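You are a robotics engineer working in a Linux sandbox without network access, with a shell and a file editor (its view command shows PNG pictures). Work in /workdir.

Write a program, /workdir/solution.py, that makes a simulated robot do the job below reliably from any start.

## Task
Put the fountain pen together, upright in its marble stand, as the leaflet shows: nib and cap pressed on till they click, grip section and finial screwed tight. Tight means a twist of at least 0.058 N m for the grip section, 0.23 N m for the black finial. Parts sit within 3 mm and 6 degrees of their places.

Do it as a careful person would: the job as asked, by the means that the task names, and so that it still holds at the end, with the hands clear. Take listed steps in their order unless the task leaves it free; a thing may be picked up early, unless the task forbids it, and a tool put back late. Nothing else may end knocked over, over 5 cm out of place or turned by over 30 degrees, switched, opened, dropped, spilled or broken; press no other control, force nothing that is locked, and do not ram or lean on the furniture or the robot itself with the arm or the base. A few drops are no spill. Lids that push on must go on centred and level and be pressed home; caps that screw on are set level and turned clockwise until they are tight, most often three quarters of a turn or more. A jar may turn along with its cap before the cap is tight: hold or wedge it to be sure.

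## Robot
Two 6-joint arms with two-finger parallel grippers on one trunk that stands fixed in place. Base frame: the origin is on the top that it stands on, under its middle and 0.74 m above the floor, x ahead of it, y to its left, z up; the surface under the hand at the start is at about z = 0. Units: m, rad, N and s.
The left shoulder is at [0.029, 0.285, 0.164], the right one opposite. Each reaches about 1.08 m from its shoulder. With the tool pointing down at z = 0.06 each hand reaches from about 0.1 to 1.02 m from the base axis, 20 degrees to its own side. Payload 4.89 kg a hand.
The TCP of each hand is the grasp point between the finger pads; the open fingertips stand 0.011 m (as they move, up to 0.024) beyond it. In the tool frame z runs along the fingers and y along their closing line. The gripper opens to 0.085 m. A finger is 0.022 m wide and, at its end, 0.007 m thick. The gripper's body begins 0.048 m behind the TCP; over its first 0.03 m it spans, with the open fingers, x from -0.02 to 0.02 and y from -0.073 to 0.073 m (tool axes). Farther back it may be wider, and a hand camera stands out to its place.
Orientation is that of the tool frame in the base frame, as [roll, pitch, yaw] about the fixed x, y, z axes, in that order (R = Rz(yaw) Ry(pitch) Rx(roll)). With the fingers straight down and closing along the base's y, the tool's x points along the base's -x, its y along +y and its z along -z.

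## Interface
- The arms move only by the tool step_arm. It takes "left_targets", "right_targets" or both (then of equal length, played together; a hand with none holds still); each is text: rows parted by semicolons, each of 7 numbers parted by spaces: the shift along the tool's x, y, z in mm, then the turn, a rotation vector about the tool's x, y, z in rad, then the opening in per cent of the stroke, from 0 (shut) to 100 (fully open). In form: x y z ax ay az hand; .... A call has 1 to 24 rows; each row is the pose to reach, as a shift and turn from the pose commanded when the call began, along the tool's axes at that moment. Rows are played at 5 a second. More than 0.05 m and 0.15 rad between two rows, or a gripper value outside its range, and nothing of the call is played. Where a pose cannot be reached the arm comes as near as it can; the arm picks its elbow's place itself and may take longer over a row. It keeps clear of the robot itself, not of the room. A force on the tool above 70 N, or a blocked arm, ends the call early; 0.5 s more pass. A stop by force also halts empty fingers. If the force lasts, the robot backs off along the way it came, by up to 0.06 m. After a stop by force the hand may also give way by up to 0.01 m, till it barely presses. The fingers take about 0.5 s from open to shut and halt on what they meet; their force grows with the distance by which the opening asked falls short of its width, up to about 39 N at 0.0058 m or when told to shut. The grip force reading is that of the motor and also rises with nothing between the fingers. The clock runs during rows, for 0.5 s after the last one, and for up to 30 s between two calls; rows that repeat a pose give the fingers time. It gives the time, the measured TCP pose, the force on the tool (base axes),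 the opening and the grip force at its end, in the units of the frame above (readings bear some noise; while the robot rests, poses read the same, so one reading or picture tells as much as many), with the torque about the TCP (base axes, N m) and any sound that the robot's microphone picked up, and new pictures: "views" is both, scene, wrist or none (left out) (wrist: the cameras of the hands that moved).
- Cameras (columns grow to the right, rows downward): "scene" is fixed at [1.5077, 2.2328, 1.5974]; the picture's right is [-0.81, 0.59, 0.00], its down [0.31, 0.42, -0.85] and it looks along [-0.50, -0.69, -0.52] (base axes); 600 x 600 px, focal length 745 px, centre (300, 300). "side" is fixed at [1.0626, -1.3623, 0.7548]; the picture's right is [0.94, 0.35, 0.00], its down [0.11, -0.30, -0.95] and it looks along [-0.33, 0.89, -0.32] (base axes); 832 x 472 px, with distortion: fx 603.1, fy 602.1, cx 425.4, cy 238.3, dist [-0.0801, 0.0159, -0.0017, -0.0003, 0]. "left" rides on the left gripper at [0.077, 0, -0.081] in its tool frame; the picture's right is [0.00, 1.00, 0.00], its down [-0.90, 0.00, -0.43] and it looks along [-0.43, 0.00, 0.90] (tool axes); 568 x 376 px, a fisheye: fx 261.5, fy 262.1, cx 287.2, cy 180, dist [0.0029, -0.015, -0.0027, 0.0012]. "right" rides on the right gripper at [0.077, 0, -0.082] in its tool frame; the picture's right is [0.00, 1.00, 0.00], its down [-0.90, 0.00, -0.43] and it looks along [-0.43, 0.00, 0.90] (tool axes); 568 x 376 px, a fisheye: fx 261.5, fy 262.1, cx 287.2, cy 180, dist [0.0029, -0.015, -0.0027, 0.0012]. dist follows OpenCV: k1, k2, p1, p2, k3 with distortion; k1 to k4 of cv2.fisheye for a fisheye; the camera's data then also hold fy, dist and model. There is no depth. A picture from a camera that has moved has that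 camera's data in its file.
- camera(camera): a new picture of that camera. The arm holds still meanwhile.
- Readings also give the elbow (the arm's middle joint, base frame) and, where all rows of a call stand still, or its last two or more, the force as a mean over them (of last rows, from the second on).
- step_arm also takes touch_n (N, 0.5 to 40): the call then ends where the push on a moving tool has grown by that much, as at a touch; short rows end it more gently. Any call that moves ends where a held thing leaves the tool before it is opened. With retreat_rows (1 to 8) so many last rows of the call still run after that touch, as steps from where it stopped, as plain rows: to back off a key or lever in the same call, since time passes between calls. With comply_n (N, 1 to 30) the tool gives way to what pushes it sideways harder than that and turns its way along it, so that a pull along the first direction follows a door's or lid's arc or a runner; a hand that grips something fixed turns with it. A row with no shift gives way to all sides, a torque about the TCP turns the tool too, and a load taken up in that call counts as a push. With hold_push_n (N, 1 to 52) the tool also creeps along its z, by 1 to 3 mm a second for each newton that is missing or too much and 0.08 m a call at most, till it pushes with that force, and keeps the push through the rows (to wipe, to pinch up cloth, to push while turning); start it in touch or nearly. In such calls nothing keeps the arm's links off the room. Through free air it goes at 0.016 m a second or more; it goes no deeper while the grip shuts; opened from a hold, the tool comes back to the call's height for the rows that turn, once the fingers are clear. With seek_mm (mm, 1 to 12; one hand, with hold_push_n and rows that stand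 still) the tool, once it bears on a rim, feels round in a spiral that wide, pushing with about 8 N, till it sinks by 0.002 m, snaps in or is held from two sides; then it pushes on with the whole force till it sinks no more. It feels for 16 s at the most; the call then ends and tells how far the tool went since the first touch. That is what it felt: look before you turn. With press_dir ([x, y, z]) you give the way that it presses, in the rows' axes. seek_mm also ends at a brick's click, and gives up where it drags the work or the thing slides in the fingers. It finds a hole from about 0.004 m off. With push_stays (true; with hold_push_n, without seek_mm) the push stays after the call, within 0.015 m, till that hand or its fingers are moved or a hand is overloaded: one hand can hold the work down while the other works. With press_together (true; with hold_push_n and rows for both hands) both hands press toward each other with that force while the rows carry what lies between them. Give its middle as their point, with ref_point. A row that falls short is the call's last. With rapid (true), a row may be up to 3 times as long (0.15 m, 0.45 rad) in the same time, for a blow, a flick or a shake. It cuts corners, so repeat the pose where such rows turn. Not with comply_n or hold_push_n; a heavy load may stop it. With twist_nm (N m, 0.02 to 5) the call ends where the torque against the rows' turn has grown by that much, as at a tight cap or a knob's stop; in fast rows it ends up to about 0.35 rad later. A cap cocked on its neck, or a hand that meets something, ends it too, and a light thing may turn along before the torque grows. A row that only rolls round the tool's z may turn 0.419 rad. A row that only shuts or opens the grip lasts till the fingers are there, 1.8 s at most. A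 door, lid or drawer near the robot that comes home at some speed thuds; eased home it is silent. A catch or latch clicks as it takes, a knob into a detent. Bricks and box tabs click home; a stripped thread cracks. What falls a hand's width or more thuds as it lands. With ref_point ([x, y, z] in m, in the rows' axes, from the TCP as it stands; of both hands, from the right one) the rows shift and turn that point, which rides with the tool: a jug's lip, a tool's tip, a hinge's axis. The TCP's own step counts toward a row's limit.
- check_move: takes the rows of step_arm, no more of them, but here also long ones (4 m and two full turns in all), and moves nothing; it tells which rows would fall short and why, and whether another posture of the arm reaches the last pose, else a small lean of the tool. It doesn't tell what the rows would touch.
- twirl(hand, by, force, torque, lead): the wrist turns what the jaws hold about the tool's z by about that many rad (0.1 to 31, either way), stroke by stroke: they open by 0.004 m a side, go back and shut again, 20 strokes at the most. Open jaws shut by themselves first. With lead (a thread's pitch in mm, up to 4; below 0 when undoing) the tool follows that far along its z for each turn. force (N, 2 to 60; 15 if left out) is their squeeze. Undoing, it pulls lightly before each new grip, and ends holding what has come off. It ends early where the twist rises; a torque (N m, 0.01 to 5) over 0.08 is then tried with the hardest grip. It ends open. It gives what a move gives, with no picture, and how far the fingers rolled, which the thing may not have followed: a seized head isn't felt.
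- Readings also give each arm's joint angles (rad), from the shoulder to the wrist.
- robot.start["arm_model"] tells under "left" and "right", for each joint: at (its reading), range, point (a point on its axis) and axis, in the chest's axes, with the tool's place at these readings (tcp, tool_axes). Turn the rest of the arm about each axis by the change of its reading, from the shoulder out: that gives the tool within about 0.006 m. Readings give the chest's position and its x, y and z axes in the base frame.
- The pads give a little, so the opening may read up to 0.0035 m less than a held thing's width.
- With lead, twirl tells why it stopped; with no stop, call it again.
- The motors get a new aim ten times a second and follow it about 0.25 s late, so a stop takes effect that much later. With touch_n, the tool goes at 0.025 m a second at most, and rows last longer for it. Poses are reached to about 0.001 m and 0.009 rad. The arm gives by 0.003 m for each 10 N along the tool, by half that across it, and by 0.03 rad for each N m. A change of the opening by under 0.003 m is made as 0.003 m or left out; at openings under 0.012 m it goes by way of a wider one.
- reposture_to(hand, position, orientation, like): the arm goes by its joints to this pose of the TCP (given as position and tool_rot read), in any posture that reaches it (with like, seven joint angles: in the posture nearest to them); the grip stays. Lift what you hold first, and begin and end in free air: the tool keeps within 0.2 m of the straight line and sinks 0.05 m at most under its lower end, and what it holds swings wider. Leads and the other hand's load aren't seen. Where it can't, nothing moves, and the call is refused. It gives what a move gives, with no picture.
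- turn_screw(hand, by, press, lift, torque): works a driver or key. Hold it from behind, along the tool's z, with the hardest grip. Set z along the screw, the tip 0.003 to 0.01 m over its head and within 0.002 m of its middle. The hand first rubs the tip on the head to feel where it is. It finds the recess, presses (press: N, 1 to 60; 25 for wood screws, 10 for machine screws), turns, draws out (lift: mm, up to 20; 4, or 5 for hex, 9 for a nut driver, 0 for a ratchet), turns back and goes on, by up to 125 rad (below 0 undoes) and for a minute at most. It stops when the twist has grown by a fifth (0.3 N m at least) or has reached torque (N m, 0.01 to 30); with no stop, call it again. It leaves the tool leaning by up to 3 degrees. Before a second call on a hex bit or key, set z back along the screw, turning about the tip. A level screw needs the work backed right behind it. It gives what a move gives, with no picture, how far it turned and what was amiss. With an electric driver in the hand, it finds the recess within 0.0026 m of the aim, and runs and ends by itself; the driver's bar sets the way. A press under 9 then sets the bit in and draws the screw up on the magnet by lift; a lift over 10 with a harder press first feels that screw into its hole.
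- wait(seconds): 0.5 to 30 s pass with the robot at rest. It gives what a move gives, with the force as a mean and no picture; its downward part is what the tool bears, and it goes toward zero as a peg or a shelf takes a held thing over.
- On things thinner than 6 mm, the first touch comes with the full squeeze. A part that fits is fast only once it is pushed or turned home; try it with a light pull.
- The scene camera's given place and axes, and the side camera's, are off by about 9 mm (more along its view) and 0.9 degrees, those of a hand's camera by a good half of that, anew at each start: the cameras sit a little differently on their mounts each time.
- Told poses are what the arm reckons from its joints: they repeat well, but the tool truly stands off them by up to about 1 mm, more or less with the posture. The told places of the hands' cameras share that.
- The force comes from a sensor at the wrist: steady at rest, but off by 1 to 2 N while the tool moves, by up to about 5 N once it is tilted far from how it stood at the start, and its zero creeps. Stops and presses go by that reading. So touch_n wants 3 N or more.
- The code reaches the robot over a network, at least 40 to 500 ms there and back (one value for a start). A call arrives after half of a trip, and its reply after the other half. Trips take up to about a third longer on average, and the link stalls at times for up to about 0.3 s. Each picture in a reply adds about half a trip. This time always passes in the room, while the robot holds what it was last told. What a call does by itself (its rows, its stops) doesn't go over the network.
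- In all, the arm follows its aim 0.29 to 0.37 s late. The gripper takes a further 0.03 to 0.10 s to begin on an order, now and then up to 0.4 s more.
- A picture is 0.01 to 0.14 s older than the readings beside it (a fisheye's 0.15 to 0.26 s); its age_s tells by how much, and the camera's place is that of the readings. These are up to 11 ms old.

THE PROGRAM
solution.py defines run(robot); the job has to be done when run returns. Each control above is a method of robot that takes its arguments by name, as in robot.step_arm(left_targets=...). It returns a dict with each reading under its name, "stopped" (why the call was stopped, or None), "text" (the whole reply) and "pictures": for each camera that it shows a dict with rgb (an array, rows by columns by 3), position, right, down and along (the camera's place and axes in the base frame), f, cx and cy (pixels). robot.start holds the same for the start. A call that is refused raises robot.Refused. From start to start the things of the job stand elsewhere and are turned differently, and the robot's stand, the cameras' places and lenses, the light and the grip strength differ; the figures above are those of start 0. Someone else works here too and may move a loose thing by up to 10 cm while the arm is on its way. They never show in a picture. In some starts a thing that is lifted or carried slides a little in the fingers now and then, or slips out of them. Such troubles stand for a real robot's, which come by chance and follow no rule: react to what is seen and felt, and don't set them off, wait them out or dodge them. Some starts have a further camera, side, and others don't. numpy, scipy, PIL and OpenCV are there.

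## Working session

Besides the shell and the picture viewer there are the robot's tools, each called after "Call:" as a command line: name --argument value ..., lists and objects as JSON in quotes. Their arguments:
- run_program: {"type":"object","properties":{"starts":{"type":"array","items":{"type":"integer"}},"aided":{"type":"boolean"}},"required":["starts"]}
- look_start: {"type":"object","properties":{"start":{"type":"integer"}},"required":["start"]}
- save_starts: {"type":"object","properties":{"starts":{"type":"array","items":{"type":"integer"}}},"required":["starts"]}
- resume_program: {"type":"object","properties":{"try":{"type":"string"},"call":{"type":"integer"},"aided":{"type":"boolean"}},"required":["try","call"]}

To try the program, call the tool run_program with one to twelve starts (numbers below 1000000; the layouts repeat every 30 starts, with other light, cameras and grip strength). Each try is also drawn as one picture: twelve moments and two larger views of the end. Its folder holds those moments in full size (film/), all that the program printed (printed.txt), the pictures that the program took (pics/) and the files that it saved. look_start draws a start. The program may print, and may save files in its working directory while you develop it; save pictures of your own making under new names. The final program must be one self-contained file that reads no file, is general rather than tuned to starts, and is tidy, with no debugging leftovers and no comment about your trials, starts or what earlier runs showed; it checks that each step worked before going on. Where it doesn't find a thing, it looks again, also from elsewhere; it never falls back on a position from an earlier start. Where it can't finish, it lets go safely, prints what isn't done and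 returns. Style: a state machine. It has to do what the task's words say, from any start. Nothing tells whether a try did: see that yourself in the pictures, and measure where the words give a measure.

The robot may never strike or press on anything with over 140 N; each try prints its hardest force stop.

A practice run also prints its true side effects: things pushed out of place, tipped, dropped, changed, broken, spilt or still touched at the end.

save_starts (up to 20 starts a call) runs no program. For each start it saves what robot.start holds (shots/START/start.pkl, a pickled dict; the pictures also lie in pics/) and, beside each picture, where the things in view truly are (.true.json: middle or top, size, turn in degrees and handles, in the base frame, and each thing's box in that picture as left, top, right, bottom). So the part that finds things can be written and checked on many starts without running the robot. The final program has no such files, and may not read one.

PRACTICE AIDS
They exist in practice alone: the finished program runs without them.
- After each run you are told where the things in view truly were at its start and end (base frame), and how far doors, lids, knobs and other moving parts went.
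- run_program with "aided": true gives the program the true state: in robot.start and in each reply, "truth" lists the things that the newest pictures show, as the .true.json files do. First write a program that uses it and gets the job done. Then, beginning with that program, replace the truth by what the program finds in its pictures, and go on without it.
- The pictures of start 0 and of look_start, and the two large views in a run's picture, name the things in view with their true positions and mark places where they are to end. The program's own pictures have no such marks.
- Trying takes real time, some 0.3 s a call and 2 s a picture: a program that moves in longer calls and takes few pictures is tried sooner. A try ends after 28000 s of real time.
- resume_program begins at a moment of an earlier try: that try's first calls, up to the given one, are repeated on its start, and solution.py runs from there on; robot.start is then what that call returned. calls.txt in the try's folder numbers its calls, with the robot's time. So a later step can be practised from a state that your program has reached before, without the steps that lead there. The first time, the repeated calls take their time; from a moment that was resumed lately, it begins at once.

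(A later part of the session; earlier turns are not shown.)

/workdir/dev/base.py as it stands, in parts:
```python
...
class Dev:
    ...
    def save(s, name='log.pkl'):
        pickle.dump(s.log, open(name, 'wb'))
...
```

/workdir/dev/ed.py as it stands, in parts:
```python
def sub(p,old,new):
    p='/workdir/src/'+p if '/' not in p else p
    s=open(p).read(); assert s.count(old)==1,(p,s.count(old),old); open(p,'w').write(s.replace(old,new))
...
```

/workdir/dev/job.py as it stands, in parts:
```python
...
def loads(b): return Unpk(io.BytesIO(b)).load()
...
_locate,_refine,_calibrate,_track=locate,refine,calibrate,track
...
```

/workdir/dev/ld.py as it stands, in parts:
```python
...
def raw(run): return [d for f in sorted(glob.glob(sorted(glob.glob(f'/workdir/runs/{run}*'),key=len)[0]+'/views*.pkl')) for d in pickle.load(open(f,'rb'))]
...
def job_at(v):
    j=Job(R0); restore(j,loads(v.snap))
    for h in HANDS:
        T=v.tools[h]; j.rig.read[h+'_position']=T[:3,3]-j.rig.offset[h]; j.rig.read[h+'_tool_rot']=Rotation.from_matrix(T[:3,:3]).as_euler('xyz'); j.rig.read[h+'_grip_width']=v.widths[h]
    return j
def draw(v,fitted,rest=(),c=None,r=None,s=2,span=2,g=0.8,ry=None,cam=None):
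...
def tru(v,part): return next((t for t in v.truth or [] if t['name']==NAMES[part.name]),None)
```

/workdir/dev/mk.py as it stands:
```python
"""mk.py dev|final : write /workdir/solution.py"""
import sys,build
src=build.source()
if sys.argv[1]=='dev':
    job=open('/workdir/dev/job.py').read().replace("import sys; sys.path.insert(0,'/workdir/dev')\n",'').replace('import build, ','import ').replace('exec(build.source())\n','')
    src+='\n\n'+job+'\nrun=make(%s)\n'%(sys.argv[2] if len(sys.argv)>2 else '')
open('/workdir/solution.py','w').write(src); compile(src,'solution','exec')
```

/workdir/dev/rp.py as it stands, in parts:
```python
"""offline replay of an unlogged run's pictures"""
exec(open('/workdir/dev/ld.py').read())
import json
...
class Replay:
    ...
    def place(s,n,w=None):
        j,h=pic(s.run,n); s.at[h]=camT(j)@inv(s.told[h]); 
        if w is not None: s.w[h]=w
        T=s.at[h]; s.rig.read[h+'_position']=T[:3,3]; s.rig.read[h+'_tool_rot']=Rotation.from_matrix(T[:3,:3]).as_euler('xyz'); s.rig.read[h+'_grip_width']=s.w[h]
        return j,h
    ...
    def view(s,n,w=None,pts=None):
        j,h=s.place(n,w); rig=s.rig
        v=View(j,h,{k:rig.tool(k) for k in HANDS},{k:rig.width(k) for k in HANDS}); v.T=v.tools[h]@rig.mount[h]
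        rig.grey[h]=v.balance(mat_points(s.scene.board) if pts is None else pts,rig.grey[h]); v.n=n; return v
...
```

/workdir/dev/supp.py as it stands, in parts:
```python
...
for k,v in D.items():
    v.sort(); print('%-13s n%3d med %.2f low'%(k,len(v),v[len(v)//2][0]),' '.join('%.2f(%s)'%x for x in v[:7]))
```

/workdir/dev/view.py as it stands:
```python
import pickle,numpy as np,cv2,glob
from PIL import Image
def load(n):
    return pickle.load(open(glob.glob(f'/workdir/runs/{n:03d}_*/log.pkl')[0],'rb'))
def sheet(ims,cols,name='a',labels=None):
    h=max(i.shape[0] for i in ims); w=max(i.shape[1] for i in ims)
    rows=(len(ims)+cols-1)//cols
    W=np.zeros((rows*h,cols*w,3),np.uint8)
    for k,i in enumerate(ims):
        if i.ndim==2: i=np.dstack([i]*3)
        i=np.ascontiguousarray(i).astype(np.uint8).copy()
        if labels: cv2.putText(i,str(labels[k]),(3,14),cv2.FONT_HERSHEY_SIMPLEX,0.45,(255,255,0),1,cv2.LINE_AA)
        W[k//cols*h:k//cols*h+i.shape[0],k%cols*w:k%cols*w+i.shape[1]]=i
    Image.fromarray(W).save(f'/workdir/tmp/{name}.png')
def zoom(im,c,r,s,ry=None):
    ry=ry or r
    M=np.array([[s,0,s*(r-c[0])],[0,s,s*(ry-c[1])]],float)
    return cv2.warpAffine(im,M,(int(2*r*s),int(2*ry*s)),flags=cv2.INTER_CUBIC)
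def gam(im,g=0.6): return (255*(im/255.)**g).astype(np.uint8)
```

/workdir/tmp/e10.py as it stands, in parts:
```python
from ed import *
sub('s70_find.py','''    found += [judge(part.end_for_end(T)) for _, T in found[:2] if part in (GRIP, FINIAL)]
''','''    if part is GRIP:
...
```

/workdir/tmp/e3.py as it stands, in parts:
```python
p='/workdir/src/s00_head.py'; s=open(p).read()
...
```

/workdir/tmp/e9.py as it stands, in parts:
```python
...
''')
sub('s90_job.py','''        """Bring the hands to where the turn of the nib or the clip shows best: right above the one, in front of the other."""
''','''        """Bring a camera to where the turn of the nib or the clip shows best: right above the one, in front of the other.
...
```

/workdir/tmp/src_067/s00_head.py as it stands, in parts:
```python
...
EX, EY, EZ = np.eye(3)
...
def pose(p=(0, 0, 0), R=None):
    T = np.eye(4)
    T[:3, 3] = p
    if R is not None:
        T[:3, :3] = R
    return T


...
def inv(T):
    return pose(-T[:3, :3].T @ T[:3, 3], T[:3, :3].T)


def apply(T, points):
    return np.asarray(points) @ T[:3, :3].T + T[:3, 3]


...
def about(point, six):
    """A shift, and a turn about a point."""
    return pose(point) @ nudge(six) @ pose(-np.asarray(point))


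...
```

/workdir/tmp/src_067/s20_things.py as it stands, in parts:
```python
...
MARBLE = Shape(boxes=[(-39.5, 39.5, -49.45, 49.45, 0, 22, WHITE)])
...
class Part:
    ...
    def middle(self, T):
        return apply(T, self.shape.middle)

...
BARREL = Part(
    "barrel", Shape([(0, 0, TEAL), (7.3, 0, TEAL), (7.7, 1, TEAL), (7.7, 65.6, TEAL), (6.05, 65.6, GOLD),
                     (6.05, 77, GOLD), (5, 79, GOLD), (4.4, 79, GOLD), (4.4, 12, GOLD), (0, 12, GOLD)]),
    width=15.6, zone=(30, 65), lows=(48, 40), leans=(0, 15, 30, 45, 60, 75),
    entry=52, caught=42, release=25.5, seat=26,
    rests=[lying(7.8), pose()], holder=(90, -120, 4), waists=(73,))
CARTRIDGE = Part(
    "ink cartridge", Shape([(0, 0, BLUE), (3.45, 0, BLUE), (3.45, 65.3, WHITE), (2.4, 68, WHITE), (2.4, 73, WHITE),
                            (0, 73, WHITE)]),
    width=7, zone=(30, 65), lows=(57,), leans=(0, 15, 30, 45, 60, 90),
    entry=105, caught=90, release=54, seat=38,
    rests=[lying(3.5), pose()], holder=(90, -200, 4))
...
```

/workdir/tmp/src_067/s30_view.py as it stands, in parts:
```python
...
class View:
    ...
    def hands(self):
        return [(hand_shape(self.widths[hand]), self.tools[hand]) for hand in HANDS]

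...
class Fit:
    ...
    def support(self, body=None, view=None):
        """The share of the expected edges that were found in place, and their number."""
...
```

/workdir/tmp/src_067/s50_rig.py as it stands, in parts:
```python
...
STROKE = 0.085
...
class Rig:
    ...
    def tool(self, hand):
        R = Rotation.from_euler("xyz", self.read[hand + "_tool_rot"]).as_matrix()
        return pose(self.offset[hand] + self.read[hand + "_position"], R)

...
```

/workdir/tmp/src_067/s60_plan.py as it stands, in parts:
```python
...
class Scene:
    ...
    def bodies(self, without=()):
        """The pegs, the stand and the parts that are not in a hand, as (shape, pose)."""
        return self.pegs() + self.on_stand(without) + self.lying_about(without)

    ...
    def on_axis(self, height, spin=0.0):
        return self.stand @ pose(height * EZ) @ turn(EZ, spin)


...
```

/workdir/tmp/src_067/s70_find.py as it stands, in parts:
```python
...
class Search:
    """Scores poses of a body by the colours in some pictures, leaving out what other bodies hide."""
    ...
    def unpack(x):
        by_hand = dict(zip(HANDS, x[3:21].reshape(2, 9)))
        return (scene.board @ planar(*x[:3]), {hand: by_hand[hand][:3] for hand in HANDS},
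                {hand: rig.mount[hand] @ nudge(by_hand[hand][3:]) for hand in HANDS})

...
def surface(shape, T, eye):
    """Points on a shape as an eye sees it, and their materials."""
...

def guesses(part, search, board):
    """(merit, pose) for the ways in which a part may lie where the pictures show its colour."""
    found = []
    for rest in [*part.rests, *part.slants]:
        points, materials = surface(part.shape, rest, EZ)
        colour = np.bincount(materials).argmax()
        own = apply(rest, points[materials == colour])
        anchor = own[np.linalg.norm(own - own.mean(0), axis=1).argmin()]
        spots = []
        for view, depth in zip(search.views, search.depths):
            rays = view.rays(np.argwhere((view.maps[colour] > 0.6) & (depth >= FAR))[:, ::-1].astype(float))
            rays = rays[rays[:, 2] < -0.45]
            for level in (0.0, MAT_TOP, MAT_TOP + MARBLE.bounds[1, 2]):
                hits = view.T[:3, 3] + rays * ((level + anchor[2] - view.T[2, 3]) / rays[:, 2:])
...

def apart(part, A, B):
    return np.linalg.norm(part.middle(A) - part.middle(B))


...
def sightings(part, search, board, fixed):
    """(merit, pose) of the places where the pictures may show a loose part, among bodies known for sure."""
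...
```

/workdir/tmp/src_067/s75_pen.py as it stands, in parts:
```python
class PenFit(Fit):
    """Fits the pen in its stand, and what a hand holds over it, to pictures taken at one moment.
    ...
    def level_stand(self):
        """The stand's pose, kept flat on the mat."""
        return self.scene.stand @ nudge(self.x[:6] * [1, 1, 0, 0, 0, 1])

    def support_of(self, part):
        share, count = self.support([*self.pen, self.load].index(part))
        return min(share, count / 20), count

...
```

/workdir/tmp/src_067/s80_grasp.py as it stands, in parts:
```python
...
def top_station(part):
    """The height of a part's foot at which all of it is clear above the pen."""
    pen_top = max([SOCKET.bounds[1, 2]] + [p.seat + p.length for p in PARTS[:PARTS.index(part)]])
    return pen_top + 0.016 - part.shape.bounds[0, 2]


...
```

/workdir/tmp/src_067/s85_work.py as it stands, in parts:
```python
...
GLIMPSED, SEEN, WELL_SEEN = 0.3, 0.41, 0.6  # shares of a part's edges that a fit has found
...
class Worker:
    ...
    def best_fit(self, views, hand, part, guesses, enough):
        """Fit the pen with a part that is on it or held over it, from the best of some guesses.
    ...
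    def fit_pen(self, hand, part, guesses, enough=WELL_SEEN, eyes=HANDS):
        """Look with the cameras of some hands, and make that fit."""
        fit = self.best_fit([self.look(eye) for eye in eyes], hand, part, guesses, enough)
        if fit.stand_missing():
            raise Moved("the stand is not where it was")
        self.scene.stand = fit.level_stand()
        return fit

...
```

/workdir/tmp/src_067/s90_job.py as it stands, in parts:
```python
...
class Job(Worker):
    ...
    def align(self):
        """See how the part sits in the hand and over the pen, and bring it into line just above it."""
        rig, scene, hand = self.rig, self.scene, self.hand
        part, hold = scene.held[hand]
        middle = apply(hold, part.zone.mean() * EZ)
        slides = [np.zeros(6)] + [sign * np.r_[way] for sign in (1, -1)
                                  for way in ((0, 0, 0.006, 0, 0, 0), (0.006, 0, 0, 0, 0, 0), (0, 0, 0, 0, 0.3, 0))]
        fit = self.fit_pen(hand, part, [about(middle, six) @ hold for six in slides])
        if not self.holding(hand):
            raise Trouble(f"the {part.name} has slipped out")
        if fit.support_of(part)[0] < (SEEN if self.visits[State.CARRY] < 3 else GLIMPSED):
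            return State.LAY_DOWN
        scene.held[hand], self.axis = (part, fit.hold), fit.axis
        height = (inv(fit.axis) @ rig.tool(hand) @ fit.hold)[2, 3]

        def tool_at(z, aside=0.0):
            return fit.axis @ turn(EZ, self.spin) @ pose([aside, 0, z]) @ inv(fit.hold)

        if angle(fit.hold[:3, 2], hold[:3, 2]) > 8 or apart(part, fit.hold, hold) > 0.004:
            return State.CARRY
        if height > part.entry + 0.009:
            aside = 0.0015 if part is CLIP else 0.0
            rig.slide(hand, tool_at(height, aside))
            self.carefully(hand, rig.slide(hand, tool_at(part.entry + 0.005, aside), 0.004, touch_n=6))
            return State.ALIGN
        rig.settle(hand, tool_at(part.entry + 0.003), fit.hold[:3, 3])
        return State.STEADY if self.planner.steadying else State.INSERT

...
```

View /workdir/tmp/o.png

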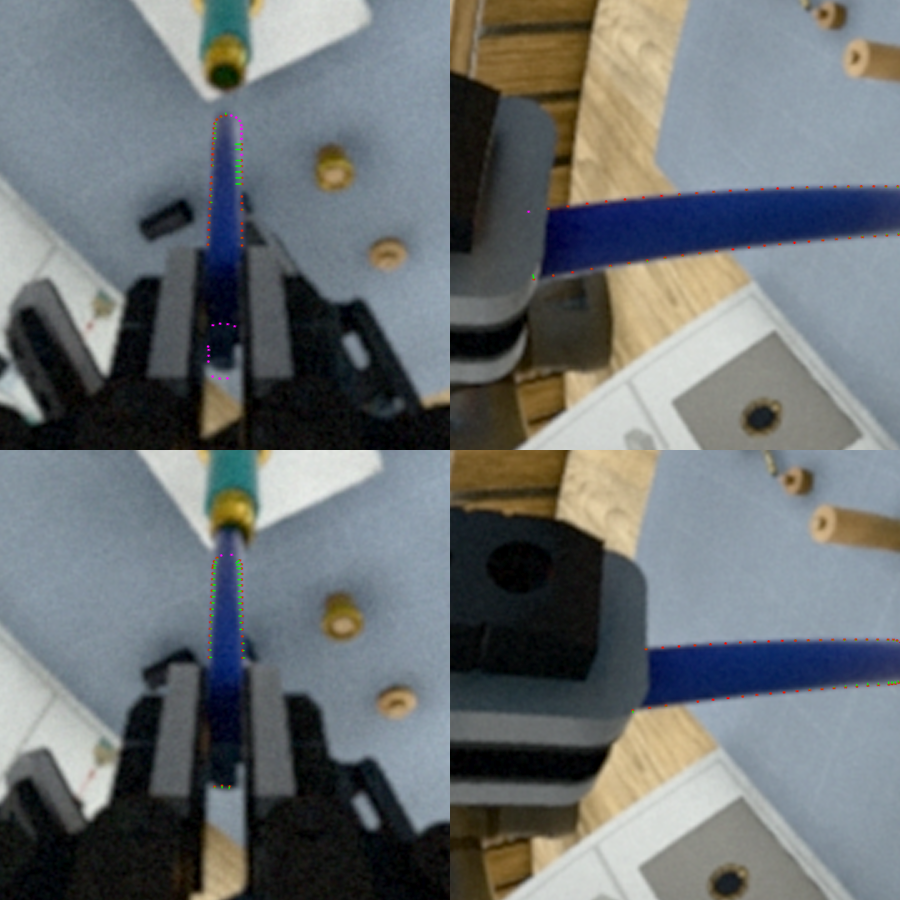

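```bash
cd /workdir/dev; cat > ../tmp/r4.py <<'E'
exec(open('/workdir/dev/rp.py').read())
r=Replay('067_start197'); d=loads(pickle.load(open('/workdir/tmp/r197.pkl','rb'))); r.scene.__dict__.update(d['scene']); r.rig.__dict__.update(d['rig'])
sc=r.scene; del sc.loose[BARREL]; sc.pen[BARREL]=pose(BARREL.seat*EZ); del sc.loose[CARTRIDGE]
part=CARTRIDGE; hand='left'; ims=[]
for k,(a,b) in enumerate([(94,95),(98,99)]):
    r.place(a,0.006); r.place(b,STROKE); V=[r.view(a),r.view(b)]
    if k==0: sc.held[hand]=part,inv(r.rig.tool(hand))@sc.on_axis(top_station(part))
    hold=sc.held[hand][1]; middle=apply(hold,part.zone.mean()*EZ)
    slides=[np.zeros(6)]+[sign*np.r_[way] for sign in(1,-1) for way in((0,0,0.006,0,0,0),(0.006,0,0,0,0,0),(0,0,0,0,0.3,0))]
    print('tool z',r.rig.tool(hand)[:3,3],r.rig.tool(hand)[:3,2])
    for i,six in enumerate(slides):
        for spans in ((4, 3, 2.5, 2, 2), (10, 7, 5, 3.5, 2.5, 2, 2)):
            f=PenFit(r.rig,sc,V,hand,None,about(middle,six)@hold,spans)
            print(k,i,len(spans),np.round(f.support_of(part),2),'%.2f'%f.support()[0],'score %.1f'%(np.prod(f.support_of(part))*f.support()[0]*(0.87 if i else 1)),((inv(f.axis)@f.tool@f.hold)[:3,3]*1e3).round(1))
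    f=r.j.best_fit(V,hand,part,[about(middle,six)@hold for six in slides],WELL_SEEN)
    sc.held[hand]=part,f.hold; sc.stand=f.level_stand()
E
python ../tmp/r4.py; sed -n 94,112p ../runs/067_start197/calls.txt >/dev/null; awk 'NR>=92 && NR<=112' ../runs/067_start197/calls.txt | head -0; grep -h -A1 "idge ALIGN" ../runs/06[46]_*/log.txt | grep fit | cut -c1-120 | head -50
```

```text
tool z [ 0.457  -0.097   0.2114] [-0.1319 -0.2228 -0.9659]
0 0 5 [ 0.68 82.61] 0.74 score 41.8 [ -0.5  -2.8 124. ]
0 0 7 [ 0.68 82.56] 0.74 score 41.8 [ -0.5  -2.8 124. ]
0 1 5 [ 0.53 70.5 ] 0.70 score 23.1 [ -0.6  -2.8 116.1]
0 1 7 [ 0.53 70.62] 0.70 score 22.8 [ -0.6  -2.8 116.2]
0 2 5 [ 0.17 23.61] 0.62 score 2.2 [  4.9   6.4 118.3]
0 2 7 [ 0.17 22.98] 0.62 score 2.0 [  4.7   6.  118.6]
0 3 5 [ 0.15 21.22] 0.62 score 1.8 [  7.1  11.  123.1]
0 3 7 [ 0.16 21.44] 0.62 score 1.9 [  9.7  14.6 125.8]
0 4 5 [ 0.25 28.45] 0.66 score 4.1 [  1.3   0.1 127.2]
0 4 7 [ 0.71 82.38] 0.74 score 37.9 [ -0.5  -2.8 124.2]
0 5 5 [ 0.69 81.95] 0.74 score 36.2 [ -0.5  -2.8 124. ]
0 5 7 [ 0.69 81.93] 0.74 score 36.2 [ -0.5  -2.8 124. ]
0 6 5 [ 0.26 32.94] 0.65 score 4.9 [ -5.8 -11.2 122.8]
0 6 7 [ 0.63 69.12] 0.74 score 28.0 [ -0.5  -2.9 125.8]
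tool z [ 0.4569 -0.095   0.1968] [-0.1242 -0.205  -0.9709]
1 0 5 [ 0.53 62.16] 0.69 score 22.6 [ -0.4   1.  108.6]
1 0 7 [ 0.52 61.74] 0.69 score 22.3 [ -0.4   1.  108.7]
1 1 5 [ 0.54 68.06] 0.69 score 22.0 [ -0.    0.7 101.8]
1 1 7 [ 0.53 66.81] 0.68 score 21.1 [ -0.    0.9 101.8]
1 2 5 [ 0.24 28.06] 0.63 score 3.6 [  2.1   3.7 108.2]
1 2 7 [ 0.48 59.59] 0.68 score 17.1 [ -0.3   1.  106.7]
1 3 5 [ 0.15 20.47] 0.60 score 1.6 [  6.4  11.3 110.8]
1 3 7 [ 0.58 63.68] 0.70 score 22.5 [ -0.6   1.9 110.2]
1 4 5 [ 0.59 59.97] 0.70 score 21.6 [ -0.4   1.  116.6]
1 4 7 [ 0.64 64.15] 0.70 score 24.9 [ -0.5   1.2 118.2]
1 5 5 [ 0.25 29.54] 0.62 score 4.0 [ -4.1  -4.5 111.2]
1 5 7 [ 0.21 30.62] 0.60 score 3.4 [ -5.7  -7.1 110.1]
1 6 5 [ 0.29 34.15] 0.63 score 5.5 [ -7.6 -10.6 110.7]
1 6 7 [ 0.31 36.63] 0.63 score 6.2 [ -6.5  -8.5 109.5]
  fit #77 0.55/55 all 0.65 [  1.    0.7 120.5] tilt 0.8 spin -0 dhold [ 0.6  0.5 -0.3] 1 st [ 0.3 -0.4] TRUE z121 t0 y0.
  fit #81 0.56/54 all 0.66 [  0.8   0.2 117.4] tilt 0.6 spin 0 dhold [0.6 0.2 7.2] 1 st [0.1 0.1] TRUE z110 t1 y0.0
  fit #75 0.66/80 all 0.74 [ -1.5   0.5 121.2] tilt 0.9 spin 0 dhold [-0.6  0.3  0.1] 0 st [ 0.2 -0.1] TRUE z121 t0 y1.0
  fit #79 0.64/75 all 0.72 [ -0.1  -0.  110.3] tilt 0.6 spin -0 dhold [-0.1  0.3  0.5] 0 st [-0.3 -0.1] TRUE z110 t1 y0.
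  fit #67 0.64/87 all 0.75 [ -1.2  -0.7 121.4] tilt 0.5 spin 0 dhold [-0.3 -0.7  0.1] 1 st [0.8 0.3] TRUE z121 t0 y0.0
  fit #71 0.61/78 all 0.76 [  0.2  -0.3 109.1] tilt 0.1 spin 0 dhold [-0.1 -0.1 -0.2] 0 st [-0.1 -0.1] TRUE z109 t0 y0.0
  fit #70 0.56/57 all 0.75 [ -1.9   0.1 120.7] tilt 0.7 spin -0 dhold [-0.9  0.6 -1.3] 0 st [ 0.2 -0.1] TRUE z122 t1 y0.
  fit #74 0.59/67 all 0.74 [  0.9  -0.3 110.9] tilt 0.3 spin -0 dhold [-0.1  0.3  1.2] 0 st [0.  0.2] TRUE z111 t0 y0.0
  fit #70 0.65/83 all 0.66 [ -1.2   0.6 120.5] tilt 1.1 spin -0 dhold [-0.8 -0.4 -0.4] 1 st [ 0.7 -0.5] TRUE z121 t0 y0.
  fit #74 0.60/80 all 0.66 [ -0.6  -0.4 103.1] tilt 0.6 spin -0 dhold [-0.2 -0.7 -7.3] 0 st [ 0.  -0.4] TRUE z110 t1 y0.
  fit #82 0.65/81 all 0.72 [  1.8   1.2 128.7] tilt 0.9 spin -0 dhold [0.9 0.8 7.4] 1 st [ 0.  -0.2] TRUE z129 t1 y0.0
  fit #89 0.60/80 all 0.69 [ -0.4  -1.1 121. ] tilt 0.4 spin 0 dhold [-0.7 -0.7 -0.1] 1 st [ 0.1 -0.2] TRUE z121 t1 y1.0
  fit #93 0.59/79 all 0.66 [ -1.3   0.1 110.3] tilt 0.5 spin -0 dhold [-0.2  0.6  0.2] 0 st [-0.2  0.7] TRUE z110 t1 y0.
  fit #72 0.60/80 all 0.75 [  1.4   0.6 120.6] tilt 0.5 spin -0 dhold [0.3 0.5 0.1] 1 st [-0.2  0.2] TRUE z120 t1 y-1.0
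  fit #76 0.64/82 all 0.76 [ -0.1   0.3 109.7] tilt 0.6 spin 0 dhold [ 0.   0.4 -0. ] 0 st [0.3 0. ] TRUE z110 t1 y0.0
  fit #70 0.66/85 all 0.77 [  0.    0.5 121.5] tilt 0.6 spin 0 dhold [ 0.2  0.3 -0.3] 0 st [ 0.1 -0.3] TRUE z121 t0 y0.0
  fit #74 0.62/79 all 0.77 [ -0.1   0.5 109.8] tilt 0.4 spin 0 dhold [0.3 0.2 0.4] 0 st [ 0.2 -0.1] TRUE z109 t0 y0.0
  fit #63 0.63/76 all 0.74 [  0.7   0.3 120.8] tilt 0.5 spin -1 dhold [-0.  -0.1 -0.2] 0 st [0.  0.3] TRUE z121 t0 y0.0
  fit #67 0.62/72 all 0.74 [ -0.1  -0.  109.9] tilt 0.3 spin -0 dhold [ 0.  -0.2 -0. ] 0 st [0.  0.1] TRUE z110 t0 y0.0
  fit #72 0.61/74 all 0.76 [ -1.   1. 122.] tilt 0.5 spin 0 dhold [0.1 0.4 0.7] 0 st [ 0.1 -0.8] TRUE z122 t0 y0.0
  fit #76 0.63/75 all 0.77 [  0.6   0.3 110.6] tilt 0.4 spin 0 dhold [-0.1 -0.   0.2] 0 st [ 0.2 -0. ] TRUE z110 t1 y0.0
  fit #65 0.63/81 all 0.76 [ -0.7   0.3 120.5] tilt 0.5 spin 0 dhold [-0.1  0.4  0.5] 0 st [ 0.3 -0.4] TRUE z120 t0 y1.0
  fit #69 0.65/78 all 0.76 [  0.2  -0.1 110.5] tilt 0.2 spin 0 dhold [-0.1  0.2  0.5] 0 st [ 0.1 -0.1] TRUE z110 t1 y1.0
  fit #71 0.63/78 all 0.68 [  1.4   0.1 120.5] tilt 0.4 spin -0 dhold [ 0.5  0.6 -0.6] 0 st [-1.   0.4] TRUE z120 t0 y0.
  fit #75 0.63/80 all 0.67 [ -0.2  -0.  103.5] tilt 0.2 spin 0 dhold [-0.3 -0.  -5.7] 0 st [-0.2 -0.1] TRUE z109 t1 y0.0
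  fit #81 0.61/76 all 0.69 [ -1.    0.9 126.7] tilt 0.3 spin -0 dhold [-0.1 -0.1  5.6] 0 st [ 0.1 -0.3] TRUE z127 t0 y0.
  fit #86 0.64/80 all 0.71 [  0.2  -0.6 121.5] tilt 0.3 spin -0 dhold [-0.2 -0.1  0.2] 0 st [0.1 0. ] TRUE z121 t0 y0.0
  fit #90 0.62/79 all 0.70 [  0.6   0.1 109.8] tilt 0.6 spin -0 dhold [0.2 0.1 0. ] 0 st [ 0.1 -0.1] TRUE z110 t1 y0.0
  fit #69 0.66/74 all 0.71 [ -0.6   1.3 121.7] tilt 0.4 spin -0 dhold [-0.4  0.4  0.4] 0 st [0.5 0.3] TRUE z121 t0 y0.0
  fit #73 0.60/70 all 0.70 [  0.5   0.3 110.7] tilt 0.4 spin 0 dhold [-0.1  0.3  1.2] 0 st [-0.1 -0.1] TRUE z110 t1 y0.0
  fit #70 0.55/66 all 0.71 [  0.2   2.2 121.7] tilt 0.7 spin 0 dhold [-0.6  1.  -0. ] 1 st [-0.3 -0.6] TRUE z122 t0 y0.0
  fit #74 0.58/73 all 0.71 [  0.4   0.4 110.3] tilt 0.6 spin -0 dhold [0.3 0.4 0.7] 1 st [ 0.  -0.2] TRUE z110 t0 y0.0
  fit #72 0.59/73 all 0.75 [ -0.7   0.9 121.7] tilt 0.7 spin 0 dhold [0.3 0.8 1.1] 1 st [ 0.3 -0.1] TRUE z121 t1 y0.0
  fit #76 0.62/75 all 0.76 [ -0.1  -0.3 109.9] tilt 0.3 spin 0 dhold [0.  0.3 0.3] 0 st [-0.   0.1] TRUE z109 t1 y0.0
  fit #74 0.62/74 all 0.73 [ -0.7   0.1 120.7] tilt 0.8 spin 0 dhold [-0.2  0.5 -0.4] 0 st [0.3 0.2] TRUE z121 t0 y1.0
  fit #78 0.62/74 all 0.74 [  0.1  -0.5 110. ] tilt 0.5 spin -0 dhold [0.1 0.2 0. ] 0 st [0.  0.1] TRUE z110 t1 y0.0
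  fit #68 0.62/80 all 0.76 [  0.4   0.1 121.1] tilt 0.2 spin -0 dhold [ 0.3 -0.1 -0.6] 0 st [-0.1 -0.1] TRUE z121 t0 y0.
  fit #72 0.66/82 all 0.77 [ -0.2  -0.7 109.9] tilt 0.4 spin -0 dhold [-0.  -0.2  0.5] 0 st [ 0. -0.] TRUE z110 t0 y0.0
  fit #65 0.54/66 all 0.74 [ -0.3   1.  120.5] tilt 0.4 spin 0 dhold [0.7 0.9 0.2] 0 st [-0.2 -0.3] TRUE z120 t0 y1.0
  fit #69 0.58/67 all 0.76 [ -0.4   0.2 110.3] tilt 0.2 spin -0 dhold [-0.4  0.1  0.4] 0 st [ 0.1 -0.1] TRUE z110 t1 y0.
  fit #66 0.73/89 all 0.80 [  0.9   0.4 120.2] tilt 0.3 spin -0 dhold [-0.  -0.2 -0.1] 0 st [-0.7 -0.1] TRUE z120 t0 y0.
  fit #70 0.66/83 all 0.79 [ -0.   -0.1 110.5] tilt 0.4 spin -0 dhold [-0.2  0.2  0.4] 0 st [-0.1  0. ] TRUE z110 t0 y0.
  fit #65 0.64/71 all 0.73 [  0.   -0.  121.2] tilt 0.4 spin 0 dhold [0.1 0.1 0.3] 0 st [-0.  -0.1] TRUE z121 t0 y0.0
  fit #69 0.61/74 all 0.72 [ -0.2   0.6 110.8] tilt 0.4 spin -0 dhold [-0.   0.1  0.4] 0 st [ 0.1 -0.3] TRUE z111 t0 y-1
  fit #71 0.67/85 all 0.77 [ -0.    0.2 120.9] tilt 0.5 spin -0 dhold [-0.1  0.2 -0.1] 0 st [-0.2  0.4] TRUE z121 t0 y-1
  fit #75 0.62/79 all 0.75 [ -0.4   0.1 110.4] tilt 0.2 spin 0 dhold [-0.1  0.2  0.2] 0 st [0.2 0.1] TRUE z110 t1 y0.0
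  fit #71 0.62/74 all 0.79 [ -1.3   0.4 122. ] tilt 0.7 spin 0 dhold [0.  0.4 0.4] 1 st [0.4 0. ] TRUE z121 t1 y0.0
  fit #75 0.61/74 all 0.77 [ -0.8   0.2 110.1] tilt 0.1 spin -0 dhold [-0.5  0.1  0.2] 0 st [ 0.3 -0.2] TRUE z110 t0 y0.
  fit #70 0.57/76 all 0.75 [ -1.9   1.5 121.5] tilt 0.5 spin 0 dhold [-0.6  0.9 -0.1] 0 st [0.2 0.1] TRUE z121 t0 y0.0
  fit #74 0.60/80 all 0.76 [ -0.5   0.5 110.6] tilt 0.4 spin -0 dhold [0.1 0.2 0.2] 0 st [ 0.1 -0.1] TRUE z110 t1 y0.0
```

```bash
cd /workdir/dev; cat > ../tmp/e20.py <<'E'
from ed import *
sub('s70_find.py',"""        points, materials = surface(part.shape, rest, EZ)
""","""        tall = part.length * rest[2, 2] > 0.05
        points, materials = surface(part.shape, rest, EZ + 0.5 * tall * EX)
""")
sub('s90_job.py',"""        fit = self.fit_pen(hand, part, [about(middle, six) @ hold for six in slides])
""","""        # Right over the barrel's mouth, the cartridge's foot hardly shows: it would fit as well higher or lower.
        footless = part is CARTRIDGE and (inv(scene.stand) @ rig.tool(hand) @ hold)[2, 3] < part.entry + 0.009
        fit = self.fit_pen(hand, part, [about(middle, six) @ hold for six in slides], SEEN if footless else WELL_SEEN)
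""")
E
cat ed.py; PYTHONPATH=. python ../tmp/e20.py; python ../tmp/r2.py | head -24; for s in 192 193 194 195 196 198 199 200 201 202 203; do echo $s $(wc -l < ../runs/067_start$s/calls.txt) $(ls ../runs/067_start$s/pics | grep png | grep -v ^000 | sed 's/_\(.\).*/\1/' | awk '{n=substr($0,1,3)+0; h=substr($0,4,1); printf "%s%s", (n-p==1?"":" "), h; p=n}'); done
```

```text
def sub(p,old,new):
    p='/workdir/src/'+p if '/' not in p else p
    s=open(p).read(); assert s.count(old)==1,(p,s.count(old),old); open(p,'w').write(s.replace(old,new))
def between(p,a,b,new):
    p='/workdir/src/'+p if '/' not in p else p
    s=open(p).read(); i=s.index(a); j=s.index(b,i) if b else len(s); open(p,'w').write(s[:i]+new+s[j:])
0.49 [ 0.576 -0.101  0.009] [0. 0. 1.]
0.49 [ 0.576 -0.102  0.009] [0. 0. 1.]
0.46 [ 0.579 -0.102  0.009] [0. 0. 1.]
0.40 [ 0.576 -0.104  0.009] [0. 0. 1.]
0.38 [ 0.579 -0.099  0.009] [0. 0. 1.]
0.36 [ 0.578 -0.104  0.009] [0. 0. 1.]
0.35 [ 0.579 -0.103  0.009] [0. 0. 1.]
0.33 [ 0.574 -0.102  0.009] [0. 0. 1.]
86
up 0.49 [ 0.576 -0.101  0.009]
up 0.49 [ 0.576 -0.102  0.009]
up 0.46 [ 0.579 -0.102  0.009]
up 0.40 [ 0.576 -0.104  0.009]
up 0.38 [ 0.579 -0.099  0.009]
s 0.00 [ 0.545 -0.3    0.013] [0. 0. 1.]
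s 0.51 [ 0.58  -0.101  0.009] [ 0. -0.  1.]
s 0.48 [ 0.58  -0.101  0.009] [ 0.01 -0.    1.  ]
s 0.22 [ 0.58  -0.101  0.009] [0.04 0.07 1.  ]
s 0.16 [ 0.575 -0.11   0.009] [0.04 0.07 1.  ]
s 0.11 [ 0.57  -0.096  0.009] [ 0.01 -0.    1.  ]
s 0.10 [ 0.58  -0.098  0.012] [-0.4  -0.92  0.  ]
s 0.10 [ 0.582 -0.102  0.012] [-0.92  0.39  0.02]
s 0.09 [ 0.594 -0.109  0.012] [-0.88  0.47  0.02]
s 0.09 [ 0.587 -0.09   0.012] [-0.5  -0.87  0.  ]
192 576 l r l l l l r r r r r r r lr lr lr r r r lr lr lr r r r lr lr lr r r r lr lr lr lr lr lr l l r lr lr lr lr lr lr lr l l r l l l r lr lr lr lr l l r lr lr lr lr lr lr lr lr l l r l l l lr lr lr lr lr lr lr lr lr lr lr lr
193 570 l r l l l l r r r r r r l lr lr lr lr r r r lr lr lr r r r lr lr lr l l l l l r lr lr lr lr lr lr lr l l l lr lr lr lr lr lr lr l l r lr lr lr lr l l r lr lr lr lr lr lr l l l lr lr lr lr lr lr lr lr lr lr lr lr
194 591 l r l l l l r r r r r r l lr lr lr r r r lr lr lr r r r lr lr lr l l r lr lr lr lr lr lr l l l lr lr lr lr lr lr lr r r l lr lr lr lr l l l lr lr lr lr lr lr r r r lr lr lr lr lr lr l lr l lr l lr lr lr lr lr
195 596 l r l l l l r r r r r r l lr lr lr r r r lr lr lr r r r lr lr lr l l l l l r lr lr lr lr lr lr l l l l l r lr lr lr lr lr lr lr l l l lr lr lr lr l l r lr lr lr lr lr lr l l l lr lr lr lr lr lr lr lr lr lr lr lr lr lr
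196 594 l r l l l l r r r r r r r lr lr lr r r r lr lr lr r r r lr lr lr lr lr r r r lr lr lr lr lr lr l l r lr lr lr lr lr lr lr l l r lr lr lr lr l l r lr lr lr lr lr lr l l r l l l lr lr lr lr lr lr lr lr lr lr lr lr lr lr
198 534 l r l l l l r r r r r r r lr lr lr r r r lr lr lr r r r lr lr lr l l r lr lr lr lr lr lr l l l lr lr lr lr lr l l l lr lr lr lr l l l lr lr lr lr lr lr l l l lr lr lr lr lr lr l lr lr lr lr lr
199 597 l r l l l l r r r r r r r lr lr lr r r r r r l lr lr lr r r r lr lr lr r r l lr lr lr lr lr lr l l l lr lr lr lr lr lr lr r r l r r r r l lr lr lr lr r r l lr lr lr lr lr lr lr lr l l r lr lr lr lr lr lr lr lr lr lr lr lr
200 592 l r l l l l r r r r r r r lr lr lr r r l lr lr lr r r r lr lr lr r r r r r r r r r r r l lr lr lr lr lr lr l l l lr lr lr lr lr lr lr r r l l r lr lr lr l l l lr lr lr lr lr lr r r r lr lr lr lr lr lr lr lr lr lr lr lr
201 657 l r l l l l r r r r r r r lr lr lr r r r lr lr lr r r r lr lr lr l l r r r r r r lr lr lr lr lr lr l l l lr lr lr lr lr lr lr l l l lr lr lr lr r r l l l l l l l l l l l l l l l l l r lr lr lr lr lr lr l l l lr lr lr lr lr lr r lr lr lr lr lr
202 580 l r l l l l r r r r r r r lr lr lr r r r lr lr lr r r r lr lr lr r r r lr lr lr lr lr lr r r r lr lr lr lr lr lr lr l l l lr lr lr lr r r l lr lr lr lr lr lr lr lr l l l lr lr lr lr lr lr l lr lr lr lr lr
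203 638 l r l l l l r r r r r r r lr lr lr r r r lr lr lr r r r lr lr lr r r r r r r r l r r r l lr lr lr lr lr lr lr r r l lr l l l lr lr lr lr lr lr lr l l l lr lr lr lr r r r lr lr lr lr lr lr r r r lr lr lr lr lr lr r lr r lr lr lr lr lr
```

```bash
cd /workdir/dev; cat > ../tmp/r5.py <<'E'
exec(open('/workdir/dev/ld.py').read())
import inspect
src=open('/workdir/tmp/src_067/s70_find.py').read(); old=src[src.index('def guesses('):src.index('def apart(')]
new_g=guesses; exec(old); old_g=guesses
for run in sys.argv[1:]:
    D=raw(run); groups=[]
    for d in D:
        t=d['tag'].split()
        if t[-1]=='FIND' and t[0] in('rrel','idge','cap'):
            if groups and len(groups[-1])==1 and groups[-1][0]['tag']==d['tag'] and d['n']-groups[-1][0]['n']<8: groups[-1].append(d)
            else: groups.append([d])
    out=[]
    for g in [g for g in groups if len(g)==2][:5]:
        V=[unpack(d) for d in g]; res=[]
        for guesses in(old_g,new_g):
            j=job_at(V[-1]); p=j.part; s=_locate(j.scene,V,[p]).get(p); t=tru(V[-1],p)
            res.append('-' if s is None else '%.2f(%s)'%(s[0],'?' if t is None else '%.0f'%(1e3*np.linalg.norm(p.middle(s[1])[:2]-t['centre'][:2]))))
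        out.append(g[0]['tag'].split()[0]+' '+(res[0] if res[0]==res[1] else '>'.join(res)))
    print(run,' | '.join(out),flush=True)
E
nproc; R=$(cd ../runs; ls -d 066_* 064_* | tr '\n' ' '); echo $R | xargs -n 6 -P 4 env OMP_NUM_THREADS=1 timeout 550 python ../tmp/r5.py
```

```text
2
066_start150 rrel 0.97(1) | idge 0.71(1) | cap 0.81(1)
064_start100 rrel 0.89(0) | idge 0.52(0) | idge 0.11(23)>0.51(0) | idge 0.51(1)>0.52(29) | idge 0.66(32)>0.79(0)
066_start134 rrel 0.87(0) | idge 0.54(0) | cap 0.80(1)
064_start116 rrel 0.87(1) | idge 0.74(0) | cap 0.82(0)
066_start152 rrel 0.97(1) | idge 0.68(0) | cap 0.84(0)
066_start138 rrel 0.94(0) | idge 0.67(0) | cap 0.74(1)
064_start119 rrel 0.81(0) | idge 0.57(0) | cap 0.81(1)
064_start102 rrel 0.91(0) | idge 0.71(0) | cap 0.80(1) | cap 0.82(0)
066_start153 rrel 0.91(2) | idge 0.60(1) | cap 0.81(1)
066_start141 rrel 0.96(1) | idge 0.50(0) | cap 0.75(0)
064_start81 rrel 0.92(1) | idge 0.61(0) | cap 0.79(1)
064_start103 rrel 0.97(0) | idge 0.67(0) | cap 0.68(1)
066_start142 rrel 0.94(1) | idge 0.70(0) | cap 0.79(0)
066_start154 rrel 0.91(1) | idge 0.60(0) | cap 0.78(1)
064_start106 rrel 0.88(0) | idge 0.61(0)
066_start144 rrel 0.86(0) | idge 0.54(1) | cap 0.81(0)
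066_start159 rrel 0.87(1) | idge 0.75(0) | cap 0.78(0)
064_start92 rrel 0.92(0) | idge 0.76(1) | cap 0.69(1) | cap 0.81(0)
064_start111 rrel 0.92(1) | idge 0.60(0) | cap 0.69(1)
066_start149 rrel 0.98(0) | idge 0.64(0) | cap 0.82(0)
064_start93 rrel 0.95(0) | idge 0.52(1) | cap 0.81(1)
066_start160 rrel 0.95(1) | idge 0.71(0) | cap 0.80(0) | cap 0.82(0)
064_start114 rrel 1.02(1) | idge 0.76(0) | cap 0.79(1)
064_start97 rrel 0.79(0) | idge 0.73(0) | cap 0.76(0)
```

```bash
cd /workdir/dev; cat > ../tmp/r6.py <<'E'
exec(open('/workdir/dev/ld.py').read())
D=raw('064_start100'); groups=[]
for d in D:
    t=d['tag'].split()
    if t[-1]=='FIND' and t[0] in('idge',):
        if groups and len(groups[-1])==1 and groups[-1][0]['tag']==d['tag'] and d['n']-groups[-1][0]['n']<8: groups[-1].append(d)
        else: groups.append([d])
ims=[]
for k,g in enumerate([g for g in groups if len(g)==2]):
    V=[unpack(d) for d in g]; j=job_at(V[-1]); sc=j.scene; p=CARTRIDGE
    fixed=sc.bodies(without=[p]); S=Search(V,[b for b in fixed if b[0] is not MARBLE]); t=tru(V[-1],p) or tru(V[0],p)
    F=sorted(sightings(p,S,sc.board,fixed),key=lambda s:-s[0])
    print(k,g[0]['n'],t and t['centre'],t and t['tilt'],*['%.2f %s %s'%(m,p.middle(T).round(3),T[:3,2].round(1)) for m,T in F[:3]],sep=' | ')
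    if k==2:
        for m,T in F[:2]: ims.append(np.hstack([draw(v,[(p.shape,T)],fixed+v.hands(),c=t['centre'],r=80,s=2.5) for v in V]))
Image.fromarray(np.vstack(ims)).save('/workdir/tmp/o.png')
E
python ../tmp/r6.py
```

```text
0 | 65 | [0.545, -0.15, 0.05] | 0 | 0.52 [ 0.545 -0.15   0.05 ] [-0.  0.  1.] | 0.14 [ 0.552 -0.15   0.045] [-0. -0.  1.] | 0.01 [ 0.529 -0.125  0.012] [-0.5  0.8 -0. ]
1 | 90 | [0.579, 0.051, 0.046] | 1 | 0.51 [0.579 0.051 0.046] [-0. -0.  1.] | 0.27 [0.582 0.048 0.046] [-0.1  0.1  1. ] | 0.15 [0.585 0.057 0.045] [-0. -0.  1.]
2 | 101 | [0.579, 0.051, 0.046] | 1 | 0.52 [0.601 0.07  0.045] [0. 0. 1.] | 0.51 [0.61  0.077 0.045] [0. 0. 1.] | 0.51 [0.579 0.05  0.046] [-0. -0.  1.]
3 | 107 | [0.579, 0.051, 0.046] | 1 | 0.79 [0.579 0.051 0.045] [-0.  0.  1.] | 0.66 [0.548 0.06  0.013] [-1.   0.3 -0.1] | 0.45 [0.585 0.049 0.046] [ 0. -0.  1.]
4 | 112 | [0.579, 0.051, 0.046] | 1 | 0.45 [0.579 0.051 0.046] [-0. -0.  1.] | 0.17 [0.587 0.055 0.045] [-0. -0.  1.] | 0.15 [0.609 0.069 0.013] [0.8 0.5 0. ]
5 | 123 | [0.579, 0.051, 0.046] | 1 | 0.50 [0.579 0.05  0.046] [-0. -0.  1.] | 0.31 [0.633 0.061 0.012] [1.  0.2 0. ] | 0.20 [0.612 0.057 0.012] [1.  0.2 0. ]
6 | 129 | [0.579, 0.051, 0.046] | 1 | 0.54 [0.579 0.051 0.046] [-0. -0.  1.] | 0.44 [0.555 0.074 0.013] [-0.7  0.7  0. ] | 0.44 [0.572 0.057 0.045] [ 0. -0.  1.]
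7 | 134 | [0.579, 0.051, 0.046] | 1 | 0.57 [0.579 0.051 0.046] [-0. -0.  1.] | 0.20 [0.592 0.045 0.046] [-0. -0.  1.] | 0.18 [0.582 0.055 0.046] [-0. -0.  1.]
```

View /workdir/tmp/o.png

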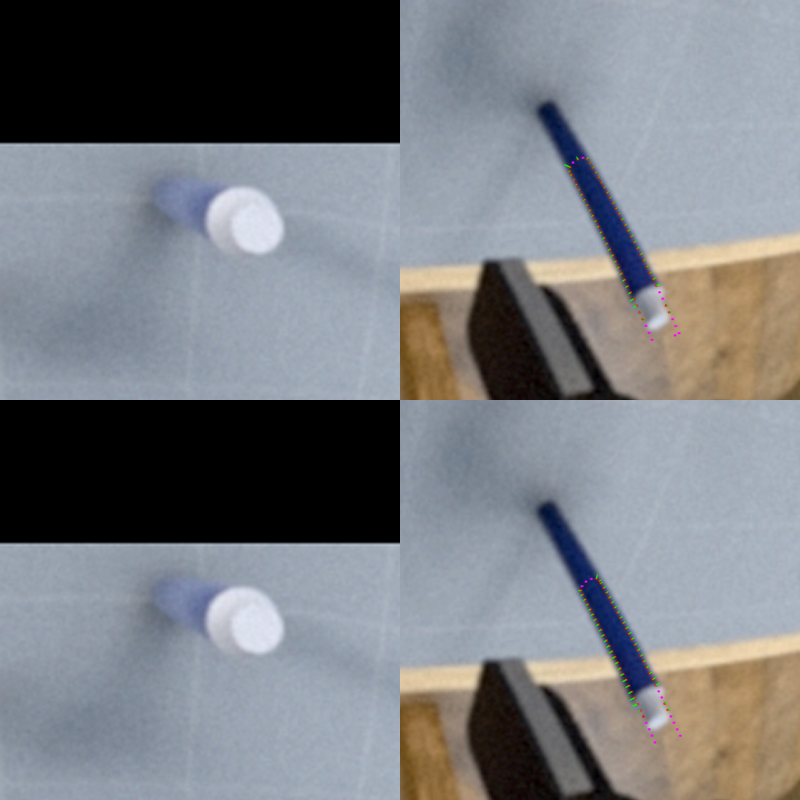

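```bash
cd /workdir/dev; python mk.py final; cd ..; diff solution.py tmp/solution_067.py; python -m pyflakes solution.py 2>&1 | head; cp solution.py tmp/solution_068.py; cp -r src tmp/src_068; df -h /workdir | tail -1
```

```text
1239,1240c1239
<         tall = part.length * rest[2, 2] > 0.05
<         points, materials = surface(part.shape, rest, EZ + 0.5 * tall * EX)
---
>         points, materials = surface(part.shape, rest, EZ)
2179,2181c2178
<         # Right over the barrel's mouth, the cartridge's foot hardly shows: it would fit as well higher or lower.
<         footless = part is CARTRIDGE and (inv(scene.stand) @ rig.tool(hand) @ hold)[2, 3] < part.entry + 0.009
<         fit = self.fit_pen(hand, part, [about(middle, six) @ hold for six in slides], SEEN if footless else WELL_SEEN)
---
>         fit = self.fit_pen(hand, part, [about(middle, six) @ hold for six in slides])
python3.13: No module named pyflakes
/dev/vda        252G   11G   71G  14% /
```

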